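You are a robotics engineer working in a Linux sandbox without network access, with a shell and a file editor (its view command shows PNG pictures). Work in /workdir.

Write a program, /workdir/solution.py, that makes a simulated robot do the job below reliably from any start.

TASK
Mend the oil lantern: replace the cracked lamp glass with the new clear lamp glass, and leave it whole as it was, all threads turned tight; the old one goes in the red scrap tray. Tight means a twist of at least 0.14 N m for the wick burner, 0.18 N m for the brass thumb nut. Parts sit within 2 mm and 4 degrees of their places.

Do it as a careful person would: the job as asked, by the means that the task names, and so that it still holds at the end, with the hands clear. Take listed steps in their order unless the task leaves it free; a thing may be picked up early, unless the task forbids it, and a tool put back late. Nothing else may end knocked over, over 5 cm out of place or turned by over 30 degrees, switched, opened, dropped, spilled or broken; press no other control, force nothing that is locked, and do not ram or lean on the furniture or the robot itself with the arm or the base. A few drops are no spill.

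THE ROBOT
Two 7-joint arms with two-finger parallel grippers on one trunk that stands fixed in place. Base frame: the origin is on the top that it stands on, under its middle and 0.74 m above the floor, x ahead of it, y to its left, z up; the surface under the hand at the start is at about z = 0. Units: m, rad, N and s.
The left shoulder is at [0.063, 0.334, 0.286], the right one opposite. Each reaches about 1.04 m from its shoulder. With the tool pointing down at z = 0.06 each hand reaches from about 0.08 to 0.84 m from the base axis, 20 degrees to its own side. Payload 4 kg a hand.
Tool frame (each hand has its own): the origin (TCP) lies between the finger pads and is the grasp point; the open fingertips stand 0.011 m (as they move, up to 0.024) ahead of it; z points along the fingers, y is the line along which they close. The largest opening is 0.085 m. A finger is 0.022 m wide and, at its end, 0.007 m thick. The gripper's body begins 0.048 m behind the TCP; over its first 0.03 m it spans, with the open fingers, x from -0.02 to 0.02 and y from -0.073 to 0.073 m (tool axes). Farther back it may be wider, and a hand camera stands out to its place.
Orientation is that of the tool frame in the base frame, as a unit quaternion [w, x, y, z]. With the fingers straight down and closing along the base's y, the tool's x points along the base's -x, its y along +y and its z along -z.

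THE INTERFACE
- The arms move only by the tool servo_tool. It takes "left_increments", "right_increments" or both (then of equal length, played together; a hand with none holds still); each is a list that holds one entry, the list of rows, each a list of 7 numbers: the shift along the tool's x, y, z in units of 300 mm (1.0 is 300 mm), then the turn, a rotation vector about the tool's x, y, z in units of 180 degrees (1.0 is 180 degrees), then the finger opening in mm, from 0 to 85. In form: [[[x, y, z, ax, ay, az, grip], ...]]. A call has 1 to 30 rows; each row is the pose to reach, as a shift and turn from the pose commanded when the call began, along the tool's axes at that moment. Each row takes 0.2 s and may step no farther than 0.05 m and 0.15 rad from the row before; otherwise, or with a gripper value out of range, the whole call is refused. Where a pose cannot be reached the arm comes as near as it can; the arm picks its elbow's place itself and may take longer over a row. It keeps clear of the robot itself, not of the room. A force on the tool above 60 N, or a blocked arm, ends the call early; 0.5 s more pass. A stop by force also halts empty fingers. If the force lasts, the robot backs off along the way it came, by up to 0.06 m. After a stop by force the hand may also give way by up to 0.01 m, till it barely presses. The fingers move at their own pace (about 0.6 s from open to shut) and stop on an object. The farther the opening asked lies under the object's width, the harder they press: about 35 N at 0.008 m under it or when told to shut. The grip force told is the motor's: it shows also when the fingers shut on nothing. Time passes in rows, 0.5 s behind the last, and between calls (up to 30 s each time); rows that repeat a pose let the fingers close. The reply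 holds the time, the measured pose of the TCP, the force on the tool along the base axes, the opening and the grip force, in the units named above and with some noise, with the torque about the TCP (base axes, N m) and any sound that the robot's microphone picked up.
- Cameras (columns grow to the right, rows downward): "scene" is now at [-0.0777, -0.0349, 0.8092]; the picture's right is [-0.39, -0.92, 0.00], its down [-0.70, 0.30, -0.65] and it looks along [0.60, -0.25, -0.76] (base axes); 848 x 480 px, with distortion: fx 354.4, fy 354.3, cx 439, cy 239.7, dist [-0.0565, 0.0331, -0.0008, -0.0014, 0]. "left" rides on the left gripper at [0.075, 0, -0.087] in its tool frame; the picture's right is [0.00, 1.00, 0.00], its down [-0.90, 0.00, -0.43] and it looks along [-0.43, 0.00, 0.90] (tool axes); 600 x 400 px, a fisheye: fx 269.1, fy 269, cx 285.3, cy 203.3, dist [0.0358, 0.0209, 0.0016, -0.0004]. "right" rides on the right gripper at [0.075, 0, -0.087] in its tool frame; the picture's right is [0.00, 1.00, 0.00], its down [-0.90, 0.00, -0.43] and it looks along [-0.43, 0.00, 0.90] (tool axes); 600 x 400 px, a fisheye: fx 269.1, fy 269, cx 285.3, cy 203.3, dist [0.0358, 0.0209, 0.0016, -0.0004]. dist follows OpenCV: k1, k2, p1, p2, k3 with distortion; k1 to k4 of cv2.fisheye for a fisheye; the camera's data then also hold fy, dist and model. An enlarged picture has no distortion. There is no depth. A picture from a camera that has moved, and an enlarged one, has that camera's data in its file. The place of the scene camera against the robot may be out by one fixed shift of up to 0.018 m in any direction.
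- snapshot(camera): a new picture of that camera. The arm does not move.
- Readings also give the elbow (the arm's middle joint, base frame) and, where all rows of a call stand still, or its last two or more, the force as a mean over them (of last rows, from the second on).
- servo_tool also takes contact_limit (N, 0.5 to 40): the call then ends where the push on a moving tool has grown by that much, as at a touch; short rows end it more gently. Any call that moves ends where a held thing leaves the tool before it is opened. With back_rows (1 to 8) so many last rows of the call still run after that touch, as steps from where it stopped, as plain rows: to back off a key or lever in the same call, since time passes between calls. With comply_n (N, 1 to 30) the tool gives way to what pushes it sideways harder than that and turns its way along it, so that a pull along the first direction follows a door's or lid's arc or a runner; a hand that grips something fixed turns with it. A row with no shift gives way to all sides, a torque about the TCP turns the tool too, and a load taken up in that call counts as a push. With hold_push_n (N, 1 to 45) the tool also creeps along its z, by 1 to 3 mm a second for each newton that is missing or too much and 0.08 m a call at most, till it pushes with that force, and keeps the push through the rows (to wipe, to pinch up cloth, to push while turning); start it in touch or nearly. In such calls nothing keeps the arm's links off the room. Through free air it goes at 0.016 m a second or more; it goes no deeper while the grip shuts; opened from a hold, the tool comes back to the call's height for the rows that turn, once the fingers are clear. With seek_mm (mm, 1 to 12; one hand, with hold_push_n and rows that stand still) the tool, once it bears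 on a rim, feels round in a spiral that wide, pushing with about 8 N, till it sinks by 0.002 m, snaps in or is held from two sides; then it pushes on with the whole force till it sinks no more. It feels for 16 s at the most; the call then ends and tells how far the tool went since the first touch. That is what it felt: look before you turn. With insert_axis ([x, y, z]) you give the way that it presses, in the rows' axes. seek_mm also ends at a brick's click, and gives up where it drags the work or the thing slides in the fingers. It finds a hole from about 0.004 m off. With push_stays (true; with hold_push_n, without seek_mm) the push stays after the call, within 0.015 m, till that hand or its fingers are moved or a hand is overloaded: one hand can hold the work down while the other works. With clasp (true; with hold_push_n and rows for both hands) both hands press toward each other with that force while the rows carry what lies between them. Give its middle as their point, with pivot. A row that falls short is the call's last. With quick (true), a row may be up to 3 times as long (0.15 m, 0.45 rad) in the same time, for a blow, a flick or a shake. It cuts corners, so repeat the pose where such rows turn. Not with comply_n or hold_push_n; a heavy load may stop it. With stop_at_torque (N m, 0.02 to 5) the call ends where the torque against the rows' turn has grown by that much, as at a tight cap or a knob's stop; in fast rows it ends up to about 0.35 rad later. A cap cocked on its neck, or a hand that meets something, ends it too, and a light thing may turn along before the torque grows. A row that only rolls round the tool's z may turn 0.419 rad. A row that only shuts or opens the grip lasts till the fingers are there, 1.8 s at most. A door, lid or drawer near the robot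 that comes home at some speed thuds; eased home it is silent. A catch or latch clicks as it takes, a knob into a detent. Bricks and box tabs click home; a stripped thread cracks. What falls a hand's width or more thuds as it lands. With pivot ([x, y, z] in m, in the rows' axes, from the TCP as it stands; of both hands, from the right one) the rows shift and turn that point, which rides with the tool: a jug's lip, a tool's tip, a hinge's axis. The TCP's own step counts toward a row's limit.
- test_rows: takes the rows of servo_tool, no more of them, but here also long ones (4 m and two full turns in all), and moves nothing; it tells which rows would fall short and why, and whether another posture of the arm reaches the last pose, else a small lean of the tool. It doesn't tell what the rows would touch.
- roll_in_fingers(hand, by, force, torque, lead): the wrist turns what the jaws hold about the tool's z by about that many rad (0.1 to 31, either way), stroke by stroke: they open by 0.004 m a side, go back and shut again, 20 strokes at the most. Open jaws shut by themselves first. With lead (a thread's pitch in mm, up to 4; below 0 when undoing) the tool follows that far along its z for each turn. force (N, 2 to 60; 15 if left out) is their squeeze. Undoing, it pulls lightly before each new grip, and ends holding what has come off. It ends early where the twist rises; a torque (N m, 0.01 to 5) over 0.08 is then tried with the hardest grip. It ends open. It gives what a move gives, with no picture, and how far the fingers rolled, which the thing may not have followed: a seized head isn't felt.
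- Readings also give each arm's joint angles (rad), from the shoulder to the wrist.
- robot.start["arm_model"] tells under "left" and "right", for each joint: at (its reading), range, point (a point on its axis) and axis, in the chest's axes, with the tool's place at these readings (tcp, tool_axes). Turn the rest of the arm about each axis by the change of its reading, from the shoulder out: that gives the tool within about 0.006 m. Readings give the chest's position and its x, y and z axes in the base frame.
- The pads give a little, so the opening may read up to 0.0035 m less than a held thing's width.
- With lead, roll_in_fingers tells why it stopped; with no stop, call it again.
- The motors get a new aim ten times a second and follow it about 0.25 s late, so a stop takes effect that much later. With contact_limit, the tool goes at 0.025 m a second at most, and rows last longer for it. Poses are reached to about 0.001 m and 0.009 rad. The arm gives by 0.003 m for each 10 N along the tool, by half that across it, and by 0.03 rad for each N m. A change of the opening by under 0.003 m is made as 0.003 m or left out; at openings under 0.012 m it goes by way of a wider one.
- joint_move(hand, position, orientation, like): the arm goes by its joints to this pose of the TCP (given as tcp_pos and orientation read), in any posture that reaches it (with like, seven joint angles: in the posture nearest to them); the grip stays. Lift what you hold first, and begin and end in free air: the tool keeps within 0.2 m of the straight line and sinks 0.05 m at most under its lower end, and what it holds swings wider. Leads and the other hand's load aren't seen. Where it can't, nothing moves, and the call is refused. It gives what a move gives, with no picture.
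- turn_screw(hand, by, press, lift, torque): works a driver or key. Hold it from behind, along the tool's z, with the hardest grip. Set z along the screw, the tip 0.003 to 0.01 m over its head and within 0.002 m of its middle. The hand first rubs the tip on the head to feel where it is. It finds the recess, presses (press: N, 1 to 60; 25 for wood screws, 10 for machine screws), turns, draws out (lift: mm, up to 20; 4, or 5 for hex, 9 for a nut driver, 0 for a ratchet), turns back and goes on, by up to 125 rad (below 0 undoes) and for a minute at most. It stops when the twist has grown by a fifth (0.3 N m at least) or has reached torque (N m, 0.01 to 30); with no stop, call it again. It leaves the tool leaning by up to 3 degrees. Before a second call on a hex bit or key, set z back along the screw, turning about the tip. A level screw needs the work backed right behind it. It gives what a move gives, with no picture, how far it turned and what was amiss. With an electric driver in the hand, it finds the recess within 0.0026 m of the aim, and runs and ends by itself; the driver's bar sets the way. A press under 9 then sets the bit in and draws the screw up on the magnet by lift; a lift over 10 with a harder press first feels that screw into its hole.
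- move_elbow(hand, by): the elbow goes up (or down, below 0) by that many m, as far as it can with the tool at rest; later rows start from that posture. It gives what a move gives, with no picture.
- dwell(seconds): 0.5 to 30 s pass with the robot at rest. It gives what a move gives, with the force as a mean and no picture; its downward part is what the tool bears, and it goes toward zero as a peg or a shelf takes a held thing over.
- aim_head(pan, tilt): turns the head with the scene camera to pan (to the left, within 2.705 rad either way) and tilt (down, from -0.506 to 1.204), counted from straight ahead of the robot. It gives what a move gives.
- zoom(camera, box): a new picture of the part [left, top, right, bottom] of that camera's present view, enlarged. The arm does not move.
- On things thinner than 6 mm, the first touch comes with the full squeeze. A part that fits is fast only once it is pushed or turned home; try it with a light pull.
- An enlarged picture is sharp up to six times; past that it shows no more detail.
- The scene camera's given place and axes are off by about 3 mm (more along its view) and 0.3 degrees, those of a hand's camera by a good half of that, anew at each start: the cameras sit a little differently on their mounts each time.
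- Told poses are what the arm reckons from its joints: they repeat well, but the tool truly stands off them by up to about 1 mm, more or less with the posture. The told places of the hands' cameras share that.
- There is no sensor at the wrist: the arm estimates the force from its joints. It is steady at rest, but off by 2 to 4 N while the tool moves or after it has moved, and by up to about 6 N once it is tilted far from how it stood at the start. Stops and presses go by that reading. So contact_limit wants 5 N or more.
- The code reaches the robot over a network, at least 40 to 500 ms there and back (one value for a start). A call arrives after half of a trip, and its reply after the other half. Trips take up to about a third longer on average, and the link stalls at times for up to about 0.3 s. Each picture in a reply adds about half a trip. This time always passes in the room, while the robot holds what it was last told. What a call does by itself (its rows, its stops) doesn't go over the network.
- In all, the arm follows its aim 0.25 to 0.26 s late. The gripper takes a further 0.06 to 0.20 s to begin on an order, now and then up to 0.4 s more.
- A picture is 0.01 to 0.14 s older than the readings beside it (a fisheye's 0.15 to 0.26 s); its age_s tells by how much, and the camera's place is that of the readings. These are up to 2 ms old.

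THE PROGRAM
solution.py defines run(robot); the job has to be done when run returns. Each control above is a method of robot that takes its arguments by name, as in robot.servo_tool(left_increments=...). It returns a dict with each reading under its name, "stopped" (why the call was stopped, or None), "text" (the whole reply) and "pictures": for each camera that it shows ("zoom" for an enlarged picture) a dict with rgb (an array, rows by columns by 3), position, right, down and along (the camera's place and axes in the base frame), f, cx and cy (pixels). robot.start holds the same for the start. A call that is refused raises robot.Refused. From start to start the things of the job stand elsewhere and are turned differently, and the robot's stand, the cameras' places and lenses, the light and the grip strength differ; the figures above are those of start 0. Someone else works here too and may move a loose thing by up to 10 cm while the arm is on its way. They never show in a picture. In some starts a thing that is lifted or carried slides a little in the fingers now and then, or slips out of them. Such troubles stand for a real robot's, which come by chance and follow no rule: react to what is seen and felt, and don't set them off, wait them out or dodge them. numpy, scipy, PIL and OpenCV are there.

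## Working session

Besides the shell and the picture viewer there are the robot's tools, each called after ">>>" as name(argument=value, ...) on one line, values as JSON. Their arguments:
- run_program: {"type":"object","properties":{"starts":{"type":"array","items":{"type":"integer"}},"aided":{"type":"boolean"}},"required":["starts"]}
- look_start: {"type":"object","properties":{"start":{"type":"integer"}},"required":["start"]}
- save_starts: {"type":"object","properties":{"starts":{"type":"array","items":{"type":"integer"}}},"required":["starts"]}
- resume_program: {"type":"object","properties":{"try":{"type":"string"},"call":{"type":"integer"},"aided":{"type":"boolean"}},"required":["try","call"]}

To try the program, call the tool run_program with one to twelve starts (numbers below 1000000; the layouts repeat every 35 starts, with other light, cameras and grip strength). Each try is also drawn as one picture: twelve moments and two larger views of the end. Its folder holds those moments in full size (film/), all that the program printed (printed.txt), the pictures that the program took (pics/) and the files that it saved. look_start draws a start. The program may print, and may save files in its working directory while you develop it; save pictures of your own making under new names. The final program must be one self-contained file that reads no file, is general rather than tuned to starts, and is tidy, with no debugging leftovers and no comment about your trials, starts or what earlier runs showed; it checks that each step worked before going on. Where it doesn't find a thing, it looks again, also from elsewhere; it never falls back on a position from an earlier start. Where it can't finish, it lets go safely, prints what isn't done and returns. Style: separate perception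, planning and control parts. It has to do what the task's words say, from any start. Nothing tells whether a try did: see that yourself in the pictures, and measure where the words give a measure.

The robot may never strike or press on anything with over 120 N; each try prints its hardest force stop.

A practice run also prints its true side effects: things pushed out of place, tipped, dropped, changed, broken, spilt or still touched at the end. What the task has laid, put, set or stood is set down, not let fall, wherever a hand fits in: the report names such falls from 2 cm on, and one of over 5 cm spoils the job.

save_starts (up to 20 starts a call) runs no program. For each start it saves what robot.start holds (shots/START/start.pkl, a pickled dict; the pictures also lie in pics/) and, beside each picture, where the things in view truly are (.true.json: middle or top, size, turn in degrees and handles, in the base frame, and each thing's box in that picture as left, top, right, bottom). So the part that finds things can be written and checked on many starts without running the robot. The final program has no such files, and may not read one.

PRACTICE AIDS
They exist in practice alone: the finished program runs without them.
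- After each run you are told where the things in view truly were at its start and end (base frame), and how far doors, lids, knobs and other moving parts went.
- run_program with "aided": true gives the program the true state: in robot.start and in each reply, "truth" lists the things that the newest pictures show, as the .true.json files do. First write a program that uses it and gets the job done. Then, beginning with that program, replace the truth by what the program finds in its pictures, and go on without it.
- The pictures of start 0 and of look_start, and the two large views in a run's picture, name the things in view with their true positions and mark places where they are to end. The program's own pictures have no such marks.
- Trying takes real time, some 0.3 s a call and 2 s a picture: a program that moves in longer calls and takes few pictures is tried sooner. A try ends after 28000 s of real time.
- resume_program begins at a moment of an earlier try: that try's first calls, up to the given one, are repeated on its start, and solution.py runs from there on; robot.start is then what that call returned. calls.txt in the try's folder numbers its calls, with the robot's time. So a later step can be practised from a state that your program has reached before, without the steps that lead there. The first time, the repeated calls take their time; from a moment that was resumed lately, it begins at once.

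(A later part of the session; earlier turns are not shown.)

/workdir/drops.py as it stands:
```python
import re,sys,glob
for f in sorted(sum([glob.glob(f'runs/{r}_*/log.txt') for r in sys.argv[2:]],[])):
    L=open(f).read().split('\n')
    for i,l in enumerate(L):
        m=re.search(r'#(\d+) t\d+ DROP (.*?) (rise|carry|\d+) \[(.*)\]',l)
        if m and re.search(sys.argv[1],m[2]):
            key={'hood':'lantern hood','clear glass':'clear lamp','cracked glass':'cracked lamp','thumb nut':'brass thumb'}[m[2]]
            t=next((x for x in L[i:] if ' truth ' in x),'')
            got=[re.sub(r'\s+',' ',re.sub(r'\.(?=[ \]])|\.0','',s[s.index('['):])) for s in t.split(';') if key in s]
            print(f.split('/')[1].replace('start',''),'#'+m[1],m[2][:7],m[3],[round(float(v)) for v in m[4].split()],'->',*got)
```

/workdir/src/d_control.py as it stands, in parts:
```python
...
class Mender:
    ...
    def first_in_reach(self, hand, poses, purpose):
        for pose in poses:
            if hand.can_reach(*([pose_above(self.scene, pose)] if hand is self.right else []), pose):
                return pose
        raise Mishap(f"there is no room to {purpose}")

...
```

```bash
cd /workdir; python3 drops.py 'glass|hood' 018; for s in 38 39 42 46; do grep -h -B2 -A1 -iE "shatter|crack[s,\x27]|break|smash|glass\b.*heard" runs/018_start$s/log.txt | grep -i heard | cut -c1-150; done; grep -ho "heard: [a-z, ]*" runs/018*/log.txt | sort | uniq -c
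```

```text
018_38 #126 hood 243 [411, -136, 229] -> [ 376 -139 29] t0 y-179
018_38 #146 cracked 192 [619, -312, 246] -> [ 11262 -1272 -60781] t156 y-92
018_39 #144 cracked 65 [558, -263, 211] -> [ 559 -263 81] t0 y136
018_39 #188 cracked 293 [705, -381, 247] -> [ 692 -349 30] t90 y-44
018_39 #308 clear g 140 [507, -140, 249] -> [ 11971 -603 -60737] t86 y-16
018_40 #130 hood 251 [352, -204, 229] -> [ 308 -131 19] t121 y173
018_41 #127 hood 179 [422, -206, 228] -> [ 435 -221 29] t0 y142
018_41 #148 cracked 54 [559, -262, 209] -> [ 582 -423 26] t90 y-136
018_42 #127 hood 254 [381, -137, 230] -> [ 338 -114 29] t0 y-153
018_42 #147 cracked 282 [693, -370, 245] -> [ 712 -430 49] t0 y-146
018_42 #187 cracked 97 [713, -431, 213] -> [ 708 -400 49] t0 y-155
018_42 #228 cracked 90 [708, -400, 214] -> [ 684 -356 30] t90 y-31
018_42 #320 clear g 87 [466, -165, 212] -> [ 11957 -605 -60725] t71 y111
018_43 #126 hood 277 [331, -169, 228] -> [ 352 -153 29] t0 y137
018_43 #147 cracked 65 [559, -263, 210] -> [ 416 -339 50] t135 y97
018_44 #125 hood 223 [375, -207, 228] -> [ 317 -280 19] t121 y-48
018_45 #148 cracked 88 [557, -262, 210] -> [ 558 -262 81] t0 y137
018_45 #189 cracked 77 [558, -262, 210] -> [ 558 -262 81] t0 y129
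018_45 #225 cracked 105 [558, -262, 246] -> [ 558 -262 81] t0 y132
018_45 #328 clear g 207 [517, -191, 260] -> [420 -57 26] t90 y38
018_46 #130 hood 184 [467, -223, 228] -> [ 511 -250 29] t0 y102
018_46 #151 cracked 206 [668, -357, 245] -> [ 11236 -1291 -60743] t94 y66
018_47 #142 cracked 299 [705, -383, 245] -> [ 733 -377 30] t90 y58
018_47 #205 cracked 120 [728, -341, 173] -> [ 706 -400 30] t90 y-137
018_47 #254 cracked 57 [683, -376, 136] -> [ 708 -391 30] t90 y-137
018_49 #131 hood 208 [470, -138, 230] -> [ 418 -236 19] t121 y-176
018_50 #129 hood 173 [596, -371, 229] -> [ 572 -372 19] t119 y158
      4 heard: crash
     16 heard: thud
      1 heard: thud, thud
```

```bash
cd /workdir && for s in 38 39 40 41 42 43 44 45 46 47 49 50; do echo "== $s: $(grep -h Trouble runs/018_start$s/log.txt | sed 's/Trouble: //; s/stopped in row.*hand)//; s/the //g; s/there is //' | cut -c1-50 | uniq -c | sed 's/^ *//; s/^1 //' | tr '\n' ';')"; done
```

```text
== 38: 2 test drop;12 no room to look at cracked glass;
== 39: 2 test drop;3 fingers met something;test drop;8 clear glass was not found;
== 40: test drop;5 hood was not found;8 fingers met something;
== 41: 2 test drop;cracked glass is not on lantern;right arm was stopped: : force on tool passed its ;10 no room to look at cracked glass;
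== 42: 4 test drop;3 no room to look at cracked glass;test drop;6 clear glass was not found;
== 43: 2 test drop;cracked glass is not on lantern;cracked glass has been moved;right arm was stopped: : force on tool passed its ;fingers met something;8 thumb nut was not found;
== 44: test drop;13 no room to look at hood;
== 45: 4 test drop;
== 46: 2 test drop;12 no room to look at cracked glass;
== 47: test drop;cracked glass is not in fingers;2 test drop;
== 49: test drop;13 no room to look at hood;
== 50: test drop;13 no room to look at hood;
```

```bash
cd /workdir && ls && wc -l src/* dev/* && cat mk.sh && cat src/a_head.py
```

```text
__pycache__
dev
drops.py
k1.py
lg.sh
mk.sh
mont.py
old
pics
pr.sh
rect.py
runs
shots
solution.py
src
start0
t1.py
t10.py
t11.py
t12.py
t13.py
t14.py
t15.py
t16.py
t17.py
t18.py
t19.py
t2.py
t20.py
t21.py
t22.py
t23.py
t24.py
t25.py
t3.py
t4.py
t5.py
t6.py
t7.py
t8.py
t9.py
tab.py
tl.sh
v
   258 src/a_head.py
   388 src/b_perception.py
   291 src/c_planning.py
   631 src/d_control.py
    61 dev/drop.py
    25 dev/e1.py
   111 dev/e2.py
    92 dev/e3.py
    53 dev/e4.py
   183 dev/lib.py
   133 dev/log.py
    18 dev/pt.py
     8 dev/sub.py
    33 dev/x1.py
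  2285 total
cat src/a_head.py src/b_perception.py src/c_planning.py src/d_control.py "$@" > solution.py; python3 -m py_compile solution.py
"""Replace the cracked glass of an oil lantern with the clear one.

The left hand steadies the tank while threads are turned. The right hand looks, takes the
lantern apart, sets the old glass in the scrap tray and builds the lantern up again.
Lengths are in metres, angles in degrees, places in the base frame.
"""
from collections import namedtuple
from contextlib import suppress
from copy import copy
from functools import cached_property
from itertools import product

import cv2
import numpy as np
from scipy.spatial.transform import Rotation

# ======================================================================================
# Geometry, and the shapes of the parts
# ======================================================================================

UP = np.array([0.0, 0.0, 1.0])
FLAT = np.array([1.0, 1.0, 0.0])


def turn(axis, degrees):
    return Rotation.from_euler(axis, degrees, degrees=True).as_matrix()


def heading(degrees):
    return turn("z", degrees)[:, 0]


def bearing(vector):
    return np.degrees(np.arctan2(vector[1], vector[0])) % 360


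def wrapped(degrees, period=360):
    return (degrees + period / 2) % period - period / 2


def apart(a, b):
    """Distance of two points as seen from above."""
    return float(np.hypot(*(a - b)[:2]))


class Pose:
    """A frame: its origin p and its axes as the columns of R."""

    def __init__(self, p=(0.0, 0.0, 0.0), R=np.eye(3)):
        self.p, self.R = np.array(p, float), np.array(R, float)

    def __matmul__(self, other):
        return Pose(self.place(other.p), self.R @ other.R)

    def place(self, points):
        return np.asarray(points) @ self.R.T + self.p

    def inverse(self):
        return Pose(-self.R.T @ self.p, self.R.T)

    def shifted(self, by):
        return Pose(self.p + by, self.R)

    def at_height(self, z):
        return Pose(self.p * FLAT + z * UP, self.R)

    def nudged(self, six, axes):
        """Shifted by the first three numbers and turned by the rotation vector of the rest."""
        return Pose(self.p + axes @ six[:3], Rotation.from_rotvec(axes @ six[3:]).as_matrix() @ self.R)

    @property
    def yaw(self):
        return bearing(self.R[:, 0])

    @property
    def tilt(self):
        return np.degrees(np.arccos(np.clip(self.R[2, 2], -1, 1)))


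def upright(p, yaw=0.0):
    return Pose(p, turn("z", yaw))


def lathe(*profile, x=0.0, z=0.0):
    """Corner points of a convex round solid; the profile lists (radius, height)."""
    angle = np.linspace(0, 2 * np.pi, 40, endpoint=False)
    return np.concatenate([np.c_[x + r * np.cos(angle), r * np.sin(angle), np.full(40, z + h)] for r, h in profile])


def block(xs, ys, zs):
    return np.array([(x, y, z) for x in xs for y in ys for z in zs], float)


def rounded(half_x, half_y, radius, z):
    """Points around a level rectangle with round corners."""
    return np.concatenate([lathe((radius, z))[::2] + (x * (half_x - radius), y * (half_y - radius), 0)
                           for x, y in product((-1, 1), repeat=2)])


# A shape is a list of convex solids; its origin lies in the middle of its foot.
ROD_OFFSET, ROD_TOP = 0.049, 0.142
TANK_RADIUS, TANK_TOP = 0.061, 0.036
GLASS_RADIUS, GLASS_HEIGHT = 0.026, 0.090
HOOD_SEAT, NUT_SEAT = 0.120, 0.129
BURNER_TOP = 0.068
TRAY_HALF, TRAY_FLOOR, TRAY_TOP = (0.0747, 0.0592), 0.004, 0.029
THREAD_LENGTH, THREAD_PITCH = 0.006, 0.001

TANK = [lathe((0.060, 0.0), (TANK_RADIUS, 0.001), (TANK_RADIUS, 0.0326), (0.0576, TANK_TOP))] + [
    lathe((0.00275, TANK_TOP), (0.00275, ROD_TOP), x=side * ROD_OFFSET) for side in (-1, 1)]
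HOOD = [lathe((0.030, 0.0), (0.0343, 0.007), (0.0343, 0.009), (0.015, 0.020)),
        lathe((0.015, 0.020), (0.015, 0.033), (0.004, 0.039)),
        lathe((0.0105, -0.0012), (0.0105, 0.0012)) @ turn("y", 90) + 0.0475 * UP,
        block((-0.043, 0.043), (-0.006, 0.006), (0.0065, 0.009))] + [
    lathe((0.0088, 0.0065), (0.0088, 0.009), x=side * ROD_OFFSET) for side in (-1, 1)]
NUT = [lathe((0.0072, 0.0), (0.0072, 0.0235)), lathe((0.0128, 0.0235), (0.0128, 0.0355), (0.0123, 0.036))]
GLASS = [lathe((GLASS_RADIUS, 0.0), (GLASS_RADIUS, GLASS_HEIGHT))]
TRAY = [np.r_[rounded(0.0704, 0.0549, 0.0075, 0.0), rounded(*TRAY_HALF, 0.010, TRAY_TOP)]]
TRAY_WALLS = [rounded(*TRAY_HALF, 0.010, TRAY_FLOOR)] + [
    block(side * (TRAY_HALF[0] - np.array([0, 0.004])), (-TRAY_HALF[1], TRAY_HALF[1]), (TRAY_TOP,)) for side in (-1, 1)] + [
    block((-TRAY_HALF[0], TRAY_HALF[0]), side * (TRAY_HALF[1] - np.array([0, 0.004])), (TRAY_TOP,)) for side in (-1, 1)]


def placed(shape, pose):
    return [pose.place(solid) for solid in shape]


def resting(shape, tilt, spin):
    """The pose in which a shape, spun about its axis, lies on the table at that tilt, its middle over the origin."""
    axes, corners = turn("y", tilt) @ turn("z", spin), np.concatenate(shape)
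    return Pose(-axes[:, 2] * FLAT * corners[:, 2].max() / 2 - (corners @ axes[2]).min() * UP, axes)


END_OVER_END = Pose(GLASS_HEIGHT * UP, turn("x", 180))  # leaves a glass as it was
FINGERTIP_EDGE = np.array([0.011, 0.0, 0.024])  # in the tool frame, with the fingers shut


def finger_shape(opening):
    """What the fingers and the palm hide from the hand's camera, in the tool frame."""
    half = opening / 2
    return [block((-0.025, 0.025), (-0.075, 0.075), (-0.045, -0.06))] + [
        np.r_[block((-0.012, 0.012), (side * half, side * (half + 0.010)), (0.024,)),
              block((-0.020, 0.020), (side * half, side * 0.078), (-0.048,))] for side in (-1, 1)]


def tool_pose(point, yaw, pitch=0.0):
    """Fingers down; yaw points from the hand's camera to them, and pitch leans them that way."""
    return Pose(point, turn("z", yaw) @ turn("y", -pitch) @ np.diag([-1.0, 1.0, -1.0]))


def tool_angles(pose):
    """The yaw and the pitch of a tool pose."""
    return np.array([(bearing(pose.R[:, 1]) - 90) % 360, np.degrees(np.arctan2(-pose.R[2, 0], -pose.R[2, 2]))])


# A thing's width between the fingers; how far from its foot the TCP is when it stands, and the fingertips
# are when it lies; the opening in which the fingers come down around it, and that asked for to hold it.
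Grip = namedtuple("Grip", "width height lying gape squeeze")
NUT_GRIP = Grip(0.025, 0.034, 0.030, 0.038, 0.006)
HOOD_GRIP = Grip(0.030, 0.043, 0.034, 0.050, 0.015)
GLASS_GRIP = Grip(0.051, 0.082, 0.077, 0.076, 0.047)
BURNER_GRIP = Grip(0.028, 0.032, None, 0.042, 0.018)


class Thing:
    """Something that can stand on the table: how it looks, and where it is now."""

    def __init__(self, name, body, material, is_round=False, tilts=(0,), parts=()):
        self.name, self.body, self.material, self.is_round, self.parts = name, body, material, is_round, parts
        self.tilts = tilts  # those at which it can come to rest
        corners = np.concatenate(body)
        self.height, self.radius = corners[:, 2].max(), np.hypot(*corners[:, :2].T).max()
        self.state = "loose"
        self.pose = None  # in the base frame, None where it is not known; while it is held, in the tool's

    @property
    def shape(self):
        """Its body with the parts of the same material that are on it."""
        return self.body + [solid for part in self.parts if part.on_lantern and part.material == self.material
                            for solid in placed(part.body, part.seat.shifted(part.lift * UP))]

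    @property
    def middle(self):
        return self.pose.place(self.height / 2 * UP)


class Part(Thing):
    """A part of the lantern.

    Off the lantern it is "loose", "held" or "scrapped"; on it "fitted", or "askew" if it has to
    be put on anew, or "dropped" while it is open whether it has fallen back onto its seat.
    On its way to being fitted a nut is first "started" and then "run down".
    """

    def __init__(self, name, body, material, seat, grip, play, is_round=True, tilts=(0,), state="fitted"):
        super().__init__(name, body, material, is_round, tilts)
        self.seat, self.grip, self.state = upright(seat), grip, state
        self.play = play  # how far off its seat it may be brought and still goes on
        self.lift = 0.0   # how high it stands over its seat
        self.top = seat[2] + self.height + FINGERTIP_EDGE[2]  # the TCP's height when the fingertips touch it there

    @property
    def on_lantern(self):
        return self.state not in ("loose", "held", "scrapped")

    @property
    def has_fallen_over(self):
        return self.state == "loose" and self.pose is not None and self.pose.tilt > 20


class Scene:
    """What is known about the table and the things on it."""

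    def __init__(self):
        self.nuts = [Part("thumb nut", NUT, "brass", (side * ROD_OFFSET, 0, NUT_SEAT), NUT_GRIP, 0.0007,
                          tilts=(0, 76.6, 90, 180)) for side in (-1, 1)]
        self.hood = Part("hood", HOOD, "brass", HOOD_SEAT * UP, HOOD_GRIP, 0.0014, is_round=False, tilts=(0, 120))
        self.old_glass = Part("cracked glass", GLASS, "smoky", TANK_TOP * UP, GLASS_GRIP, 0.002, tilts=(0, 90))
        self.new_glass = Part("clear glass", GLASS, "clear", TANK_TOP * UP, GLASS_GRIP, 0.002, tilts=(0, 90), state="loose")
        self.parts = [*self.nuts, self.hood, self.old_glass, self.new_glass]
        self.lantern = Thing("lantern", TANK, "brass", parts=self.parts)
        self.tray = Thing("scrap tray", TRAY, "red")
        self.table = self.tall = None  # masks over GRID
        self.hold = None               # the pose in which the left hand is to steady the tank
        self.steadied = self.burner_tight = self.checked = False

    @property
    def held(self):
        return next((part for part in self.parts if part.state == "held"), None)

    @property
    def loose(self):
        return [thing for thing in (self.lantern, self.tray, *self.parts) if thing.state == "loose"]

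    def seat(self, part):
        """Where the part is, or is to be, on the lantern."""
        return self.lantern.pose @ part.seat.shifted(part.lift * UP)

    def solids(self, *but):
        """Everything that is known to stand on the table."""
        glasses = [(glass.body, self.seat(glass)) for glass in (self.old_glass, self.new_glass) if glass.on_lantern]
        others = [(thing.shape, thing.pose) for thing in (self.lantern, self.tray, *self.parts)
                  if thing.state in ("loose", "scrapped") and thing.pose and thing not in but]
        return [solid for shape, pose in glasses + others for solid in placed(shape, pose)]

    def around(self, thing, *but):
        """The solids before which the thing can't be made out."""
        if thing is self.old_glass:
            return []
        return self.solids(thing, *but, self.tray if thing.material == "brass" else None)

    def floors(self, thing, near):
        """The heights at which the thing may stand near that point."""
        by_tank = thing.body is GLASS and apart(near, self.lantern.pose.p) < TANK_RADIUS + 0.05
        return [TRAY_FLOOR * (thing in self.parts and self.in_tray(near))] + [TANK_TOP] * by_tank

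    def in_tray(self, point):
        return self.tray.pose is not None and all(np.abs(self.tray.pose.inverse().place(point)[:2]) < TRAY_HALF)
```

```bash
cd /workdir && cat src/b_perception.py
```

```text
# ======================================================================================
# Perception
# ======================================================================================

class View:
    """A picture, its camera, and maps of how much each pixel looks like each material."""

    def __init__(self, picture, tool=None, fingers=()):
        self.picture, self.tool = picture, tool
        self.size = picture["rgb"].shape[1::-1]
        self.focal = np.array([picture["f"], picture.get("fy", picture["f"])])
        self.centre = np.array([picture["cx"], picture["cy"]])
        self.told = Pose(picture["position"], np.array([picture["right"], picture["down"], picture["along"]]).T)
        self.camera = self.told
        self.fingers = fingers

    def remount(self, error):
        """Correct the camera's place by how it sits on the hand (six numbers, tool axes)."""
        self.camera = self.told.nudged(error, self.tool.R)
        return self

    def without(self, solids):
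        """The same view with what these solids cover left out."""
        view = copy(self)
        view.hidden = self.hidden | self.cover(solids, 2)
        return view

    def project(self, points):
        local = (np.asarray(points) - self.camera.p) @ self.camera.R
        across, depth = local[..., :2], local[..., 2:]
        k = self.picture.get("dist")
        if self.picture.get("model") == "fisheye":
            radius = np.linalg.norm(across, axis=-1, keepdims=True) + 1e-12
            angle = np.arctan2(radius, depth)
            across = across / radius * angle * np.polyval([*k[::-1], 1], angle ** 2)
        else:
            across = across / np.maximum(depth, 1e-3)
            if k is not None:
                across = across * np.polyval([k[4], k[1], k[0], 1], np.sum(across ** 2, axis=-1, keepdims=True))
        return self.centre + self.focal * across

    def shows(self, pixels, border=0):
        return np.all((pixels >= border) & (pixels <= np.array(self.size) - 1 - border), axis=-1)

    def pixels_per_metre(self, point):
        return self.focal[0] / np.linalg.norm(point - self.camera.p)

    def cover(self, solids, grow=0):
        """Mask of the pixels that the solids cover."""
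        mask = np.zeros(self.size[::-1], np.uint8)
        for solid in solids:
            pixels = np.clip(self.project(solid), -2e4, 2e4)
            cv2.fillConvexPoly(mask, cv2.convexHull(np.round(pixels * 8).astype(np.int32)), 1, shift=3)
        return cv2.dilate(mask, disc(grow)) if grow else mask

    @cached_property
    def hidden(self):
        return self.cover(self.fingers, 2)

    @cached_property
    def tones(self):
        """Greenness, yellowness and brightness (logarithms), counted from the grey table's."""
        red, green, blue = np.log(cv2.GaussianBlur(self.picture["rgb"].astype(np.float32), (0, 0), 1.0) + 4).transpose(2, 0, 1)
        tones = np.dstack([green - red, green - blue, green])
        grey = (np.abs(tones[..., 0] + 0.08) < 0.2) & (np.abs(tones[..., 1] - 0.15) < 0.25) & (green > 4.1)
        return tones - np.median(tones[grey] if grey.any() else tones.reshape(-1, 3), axis=0)

    def material(self, name):
        green, yellow, bright = self.tones.transpose(2, 0, 1)
        if name == "brass":
            return ramp(yellow, 0.10, 0.50) * ramp(green, -0.95, -0.70)
        if name == "red":
            return ramp(-green, 0.25, 0.75) * ramp(-yellow, -0.45, -0.25)
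        if name == "clear":
            return ramp(green, 0.0, 0.11) * ramp(bright, -0.9, -0.6)
        return ramp(green - bright, 0.2, 0.7)

    def layers(self, material):
        """The maps in which to look for edges. Smoky glass takes on the look of what is behind it: any edge will do."""
        return cv2.split(self.tones / np.float32(0.7)) if material == "smoky" else [self.material(material)]


def edge_strength(falls):
    """One measure from how steeply each layer falls outward; among several layers, a rise counts as well."""
    return falls[0] if len(falls) == 1 else np.linalg.norm(falls, axis=0)


def ramp(values, low, high):
    return np.clip((values - low) / (high - low), 0, 1)


def disc(radius):
    return cv2.getStructuringElement(cv2.MORPH_ELLIPSE, (2 * int(radius) + 1,) * 2)


def sample(image, pixels):
    """Interpolated values at a two-dimensional array of pixels."""
    return cv2.remap(image, pixels.astype(np.float32), None, cv2.INTER_LINEAR, borderMode=cv2.BORDER_REPLICATE)


def outline(view, shape, pose, spacing=0.0015):
    """Points of the shape (own frame) on its outline, their outward normals in the picture, and which are in sight."""
    projected = [view.project(solid).astype(np.float32) for solid in placed(shape, pose)]
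    corners = [cv2.convexHull(pixels, returnPoints=False)[:, 0] for pixels in projected]
    step = max(1.5, spacing * view.pixels_per_metre(pose.p))
    points, normals, in_sight = [], [], []
    for index, (solid, pixels, ring) in enumerate(zip(shape, projected, corners)):
        ring = np.r_[ring, ring[0]]
        sides = np.diff(pixels[ring], axis=0)
        lengths = np.linalg.norm(sides, axis=1) + 1e-9
        run = np.r_[0, np.cumsum(lengths)]
        at = np.arange(step / 2, run[-1], max(step, run[-1] / 400))
        side = np.searchsorted(run, at) - 1
        share = ((at - run[side]) / lengths[side])[:, None]
        point = solid[ring[side]] * (1 - share) + solid[ring[side + 1]] * share
        normal = sides[side][:, ::-1] * [1, -1] / lengths[side, None]
        beyond = view.project(pose.place(point)) + normal * step / 2
        column, row = np.clip(np.round(beyond), 0, np.array(view.size) - 1).astype(int).T
        keep = view.cover(placed(shape[:index] + shape[index + 1:], pose))[row, column] == 0
        points.append(point[keep])
        normals.append(normal[keep])
        in_sight.append((view.shows(beyond, 3) & (view.hidden[row, column] == 0))[keep])
    return np.concatenate(points), np.concatenate(normals), np.concatenate(in_sight)


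def find_edges(layers, pixels, normals, reach):
    """Where, along each normal, the material ends: the offset, and how clear that edge is."""
    width = 4
    offsets = np.arange(-int(reach) - width - 1, int(reach) + width + 2)
    profiles = [sample(layer, pixels[:, None] + offsets[None, :, None] * normals[:, None]) for layer in layers]
    taps = np.arange(-width, width + 1)
    kernel = -taps * np.exp(-0.5 * (taps / 2.0) ** 2)
    fall = edge_strength([cv2.filter2D(profile, -1, kernel[None] / kernel[:width].sum())[:, width:-width] for profile in profiles])
    offsets = offsets[width:-width]
    best = 1 + np.argmax((fall * (1 - 0.5 * (offsets / offsets[-1]) ** 2))[:, 1:-1], axis=1)
    before, peak, after = (fall[np.arange(len(best)), best + k] for k in (-1, 0, 1))
    fine = np.clip(0.5 * (before - after) / np.minimum(before - 2 * peak + after, -1e-6), -1, 1)
    return offsets[best] + fine, peak


class Fit:
    """A fitted pose, the share of its outline that is in sight, and the share of that which was seen."""

    def __init__(self, pose=None, match=0.0, in_sight=0.0, mount=None):
        self.pose, self.match, self.in_sight, self.mount = pose, match, in_sight, mount

    @property
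    def score(self):
        return self.match * min(1.0, self.in_sight / 0.5)


def fit_outline(views, shape, material, guess, freedom, reach=0.008, axes=np.eye(3), calibrate=False):
    """Move a shape from the guess until its outline lies on the material's edges in all views.

    Freedom tells how far the guess may be off along and about the axes; zero holds it fixed.
    With calibrate, the place of the camera on the hand is fitted along with the pose.
    """
    doubt = np.r_[freedom, MOUNT_DOUBT * calibrate, EDGE_DOUBT]
    free = np.flatnonzero(doubt)
    layers = [view.layers(material) for view in views]

    def unpack(values):
        full = np.zeros(13)
        full[free] = values * doubt[free]
        if calibrate:
            for view in views:
                view.remount(full[6:12])
        return guess.nudged(full[:6], axes), full[6:12], full[12]

    def misses(values, edges):
        pose, _, swell = unpack(values)
        return np.concatenate([np.sum((view.project(pose.place(points)) - seen) * normals, axis=1) / zoom + swell
                               for view, points, normals, seen, zoom in edges])

    values = np.zeros(len(free))
    for span in np.r_[np.geomspace(reach, 0.0015, 5), 0.0015]:
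        pose = unpack(values)[0]
        edges, expected, whole = [], 0, 0
        for view, images in zip(views, layers):
            points, normals, in_sight = outline(view, shape, pose)
            points, normals, whole = points[in_sight], normals[in_sight], whole + len(points)
            if len(points):
                pixels = view.project(pose.place(points))
                zoom = view.focal[0] / np.linalg.norm(pose.place(points) - view.camera.p, axis=1)
                offset, strength = find_edges(images, pixels, normals, max(3, span * zoom.mean()))
                keep = strength > 0.15
                edges.append((view, points[keep], normals[keep], (pixels + offset[:, None] * normals)[keep], zoom[keep]))
                expected += len(points)
        if sum(len(edge[1]) for edge in edges) < 15:
            return Fit(guess, 0.0, expected / max(whole, 1))
        for _ in range(3):
            miss = misses(values, edges)
            slopes = np.array([misses(values + 0.01 * step, edges) - miss for step in np.eye(len(free))]) / 0.01
            weights = 1 / (1 + (miss / (span / 4)) ** 2) / (3 * EDGE_DOUBT) ** 2
            values -= np.linalg.solve(slopes * weights @ slopes.T + np.eye(len(free)), slopes * weights @ miss + values)
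    slack = max(SLACK if material == "smoky" else 0.0008, 1.2 / np.concatenate([edge[4] for edge in edges]).mean())
    pose, mount, _ = unpack(values)
    return Fit(pose, np.sum(np.abs(misses(values, edges)) < slack) / expected, expected / whole, mount)


EDGE_DOUBT = 0.0002
SLACK = 0.0025
MOUNT_DOUBT = np.array([0.002, 0.002, 0.002, 0.003, 0.003, 0.003])
ON_TABLE = np.array([0.02, 0.02, 0, 0, 0, 0.3])
GOOD_MATCH, SURE_MATCH = 0.65, 0.75
GRID_STEP = 0.005
GRID = np.stack(np.meshgrid(np.arange(0.0, 1.0, GRID_STEP), np.arange(-0.8, 0.5, GRID_STEP), [0.0], indexing="ij"), -1)[:, :, 0]
NEIGHBOURHOOD = 0.003 * np.array([(x, y, 0) for x, y in product(range(-15, 16), repeat=2) if np.hypot(x, y) <= 15])


def likely_places(views, shape, material, count, allowed=True):
    """The cells of GRID where the shape would best explain a lone patch of the material in the views."""
    places = GRID.reshape(-1, 3)
    corners = np.concatenate(shape)
    corners = corners[np.unique(np.argmax(corners @ PROBES.T, axis=0))]
    middle = corners.mean(axis=0)
    total, seen, struck = np.zeros(len(places)), np.zeros(len(places)), np.zeros(len(places), bool)
    looks = []
    for view in views:
        pixels = view.project(places + middle)
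        likeness = view.material(material) * (1 - view.hidden)
        shown = view.shows(pixels) & (sample(view.hidden, pixels.reshape(-1, 2, 2)).ravel() == 0)
        struck |= shown & (sample(cv2.blur(likeness, (7, 7)), pixels.reshape(-1, 2, 2)).ravel() > 0.25)
        looks.append((view, cv2.integral(likeness), shown))
    for view, sums, shown in looks:
        chosen = np.flatnonzero(shown & struck)
        pixels = view.project(places[chosen, None] + corners)
        low, high = pixels.min(axis=1), pixels.max(axis=1)
        inner, inner_area = box_sums(sums, low, high)
        outer, outer_area = box_sums(sums, low - 0.2 * (high - low), high + 0.2 * (high - low))
        total[chosen] += inner / (inner_area + 1) - 1.5 * (outer - inner) / (outer_area - inner_area + 1)
        seen[chosen] += 1
    score = total / (seen + 0.5) * np.ravel(allowed)
    found = []
    while len(found) < count and score.max() > 0.05:
        found.append(places[np.argmax(score)])
        score[np.linalg.norm(places - found[-1], axis=1) < 0.5 * np.ptp(corners[:, :2], axis=0).max()] = 0
    return found


PROBES = np.array([turn("z", around) @ turn("y", up)[:, 0] for around in range(0, 360, 30) for up in (-60, -10, 10, 60)])


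def box_sums(sums, low, high):
    limit = np.array(sums.shape[::-1]) - 1
    (left, top), (right, bottom) = (np.clip(np.round(corner), 0, limit).astype(int).T for corner in (low, high))
    return sums[bottom, right] - sums[top, right] - sums[bottom, left] + sums[top, left], (right - left) * (bottom - top)


def edge_maps(view, material, blur):
    """For each of 16 directions, how clearly an edge that faces that way lies within the blur of each pixel."""
    slopes = [np.gradient(cv2.GaussianBlur(layer, (0, 0), 1.2)) for layer in view.layers(material)]
    maps = []
    for across, down, _ in (heading(angle).astype(np.float32) for angle in np.arange(0, 360, 22.5)):
        facing = edge_strength([-across * dx - down * dy for dy, dx in slopes])
        aslant = np.abs(edge_strength([across * dy - down * dx for dy, dx in slopes]))
        near = cv2.dilate(ramp(facing - aslant, 0.005, 0.04), disc(blur))
        maps.append(np.pad(np.where(view.hidden, 0.4, cv2.blur(near, (3, 3))), 1, constant_values=0.3))
    return np.array(maps)


def ways_to_rest(thing, floors):
    """Poses over the origin that come near to any in which the thing can rest."""
    for tilt in thing.tilts:
        yaws = range(0, 360, 15) if tilt % 180 else (0,) if thing.is_round else range(0, 180, 10)
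        spins = range(60, 121, 15) if tilt and not thing.is_round else (0,)
        for floor, yaw, spin in product(floors[:1] if tilt else floors, yaws, spins):
            yield upright(floor * UP, yaw) @ resting(thing.shape, tilt, spin)


def search(view, thing, near, floors=(0.0,)):
    """The best fit of the thing in the neighbourhood of a point, in any way that it can rest there."""
    maps = edge_maps(view, thing.material, max(1.0, 0.002 * view.pixels_per_metre(near)))
    guesses = []
    for rest in ways_to_rest(thing, floors):
        pose = rest.shifted(near * FLAT)
        points, normals, _ = outline(view, thing.shape, pose, 0.004)
        if len(points):
            pixels = view.project(pose.place(points) + NEIGHBOURHOOD[:, None])
            column, row = np.clip(pixels + 1.5, 0, np.add(view.size, 1)).astype(int).T
            scores = maps[np.round(bearing(normals.T) / 22.5).astype(int)[:, None] % 16, row, column].mean(axis=0)
            guesses.append(Fit(pose.shifted(NEIGHBOURHOOD[scores.argmax()]), scores.max(), 1.0))
    fits = [fit_outline([view], thing.shape, thing.material, guess.pose, ON_TABLE, 0.005) for guess in best_first(guesses)[:6]]
    return best_first(fits)[0]


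def best_first(fits):
    return sorted(fits, key=lambda fit: -fit.score) or [Fit(Pose())]


def refit(view, thing):
    """The fit of the thing near to where it was."""
    return fit_outline([view], thing.shape, thing.material, thing.pose, ON_TABLE, 0.01) if thing.pose else Fit()


def examine(view, scene, thing, near):
    """The best fit of the thing in a close view: as it was, or else in any way near that point."""
    fit = refit(view, thing)
    return fit if fit.score > 0.9 else max(fit, search(view, thing, near, scene.floors(thing, near)), key=lambda fit: fit.score)


def places_of_fall(scene):
    """Where the cracked glass may have come down without showing as a dark patch: on the tank, or in the tray."""
    return [scene.lantern.pose.place((side * 0.035, 0, 0)) for side in (-1, 1)] + ([scene.tray.pose.p] if scene.tray.pose else [])


def locate(view, look_closer, scene, things):
    """Look for the things where they were, and else all over the table; returns the poses of those found.

    What seems to be the thing in a new place is fitted in an enlarged picture, which look_closer takes.
    """
    fits = {thing: refit(view.without(scene.around(thing)), thing) for thing in things}
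    found = {thing: fit.pose for thing, fit in fits.items() if fit.score > GOOD_MATCH}
    allowed = True if scene.table is None else distance_to(scene.table) < 0.02
    for thing in things:
        if thing in found or (thing.pose and fits[thing].in_sight < 0.5):
            continue
        others = scene.around(thing, *things) + [solid for other, pose in found.items()
                                                 for solid in placed(other.shape, pose) if other is not scene.tray]
        places = likely_places([view.without(others)], thing.shape, thing.material, 5, allowed)
        for place in places + (places_of_fall(scene) if thing is scene.old_glass else []):
            close = look_closer(place + thing.height / 2 * UP, thing.radius + thing.height / 2 + 0.03)
            fit = examine(close.without(others), scene, thing, place)
            if fit.score > SURE_MATCH and (thing is scene.lantern or apart(fit.pose.p, scene.lantern.pose.p) > 0.008):
                found[thing] = fit.pose
                break
    return found


def pose_in_fingers(view, part):
    """How the held part sits in the tool frame: as before, unless it has clearly slid, turned or swung."""
    shape = placed(part.shape, part.pose)
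    downs, turns, spin = (0, 0.004, 0.008, 0.012), (0,) if part.is_round else (0, -6, 6, -12, 12), 0.1 * (not part.is_round)

    material = "dark" if part.material == "smoky" else part.material

    def best(starts, freedom):
        fits = [fit_outline([view], shape, material, view.tool @ start, freedom, 0.003, view.tool.R) for start in starts]
        return max(fits, key=lambda fit: fit.match * fit.in_sight)

    slid = best([Pose(down * UP, turn("z", by)) for down in downs for by in turns], [0.0007, 0.0004, 0.004, 0, 0, spin])
    if slid.match < 0.85:
        swung = best([Pose(down * UP, turn("y", by)) for down in downs[::2] for by in (-24, -12, 0, 12, 24)],
                     [0.002, 0.0004, 0.004, 0, 0.1, spin])
        if swung.match > max(slid.match + 0.12, 0.8) and swung.in_sight > 0.3:
            return view.tool.inverse() @ swung.pose @ part.pose
    if slid.match < 0.5 or slid.in_sight < 0.2:
        return part.pose
    change = view.tool.inverse() @ slid.pose
    return Pose(change.p * UP * (abs(change.p[2]) > 0.0015), change.R) @ part.pose


def tray_is_filled(view, tray):
    """Whether something dark stands or lies on the tray's floor."""
    floor = view.cover([tray.pose.place(block((-0.058, 0.058), (-0.044, 0.044), (TRAY_FLOOR,)))]) > view.hidden
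    red = (view.tones[..., 2] - view.tones[..., 0])[floor]
    return red.size > 100 and np.mean(red < np.percentile(red, 75) - 0.45) > 0.06


def map_table(view, known):
    """Two masks over GRID: table that is bare or bears a known solid, and unknown things that may be tall."""
    things = view.cover(known, 7)
    beside = (view.cover(known, 22) > things) & (view.hidden == 0)
    tones = cv2.GaussianBlur(view.tones, (0, 0), 1.0)
    green, yellow, bright = (tones - np.median(tones[beside], axis=0)).transpose(2, 0, 1)
    shade = bright + 1.5 * yellow
    slope = np.hypot(cv2.Sobel(shade, -1, 1, 0), cv2.Sobel(shade, -1, 0, 1)) / 8
    plain = (np.abs(green) < 0.09) & (np.abs(yellow) < 0.08) & (shade > -0.8) & (shade < 0.4) & (slope < 0.03)
    plain = cv2.morphologyEx((plain & (view.hidden == 0)).astype(np.uint8), cv2.MORPH_OPEN, disc(3))
    labels = cv2.connectedComponents(plain, connectivity=4)[1]
    around = np.bincount(labels[beside], minlength=labels.max() + 1)
    around[0] = 0
    table = np.isin(labels, np.flatnonzero(around > 0.15 * around.sum())) | (things > 0)
    table = cv2.dilate(cv2.morphologyEx(table.astype(np.uint8), cv2.MORPH_CLOSE, disc(6)), disc(2))
    # Past the table's edge lies the plain floor; what stands on the table has colour or dark marks.
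    marked = ((np.abs(green) > 0.15) | (np.abs(yellow) > 0.25) | (bright < -0.7)) & (table == 0) & (view.hidden == 0)
    marked = cv2.morphologyEx(marked.astype(np.uint8), cv2.MORPH_OPEN, disc(2))
    pixels = view.project(GRID)
    shown = view.shows(pixels)
    table, marked, hidden = ((sample(mask, pixels) > 0) & shown for mask in (table, marked, view.hidden))
    return table, ~table & ((distance_to(marked) < 0.09) | hidden)


def distance_to(cells):
    """For each cell of GRID, how far it is to the nearest of the given cells."""
    return cv2.distanceTransform((~cells).astype(np.uint8), cv2.DIST_L2, 5) * GRID_STEP
```

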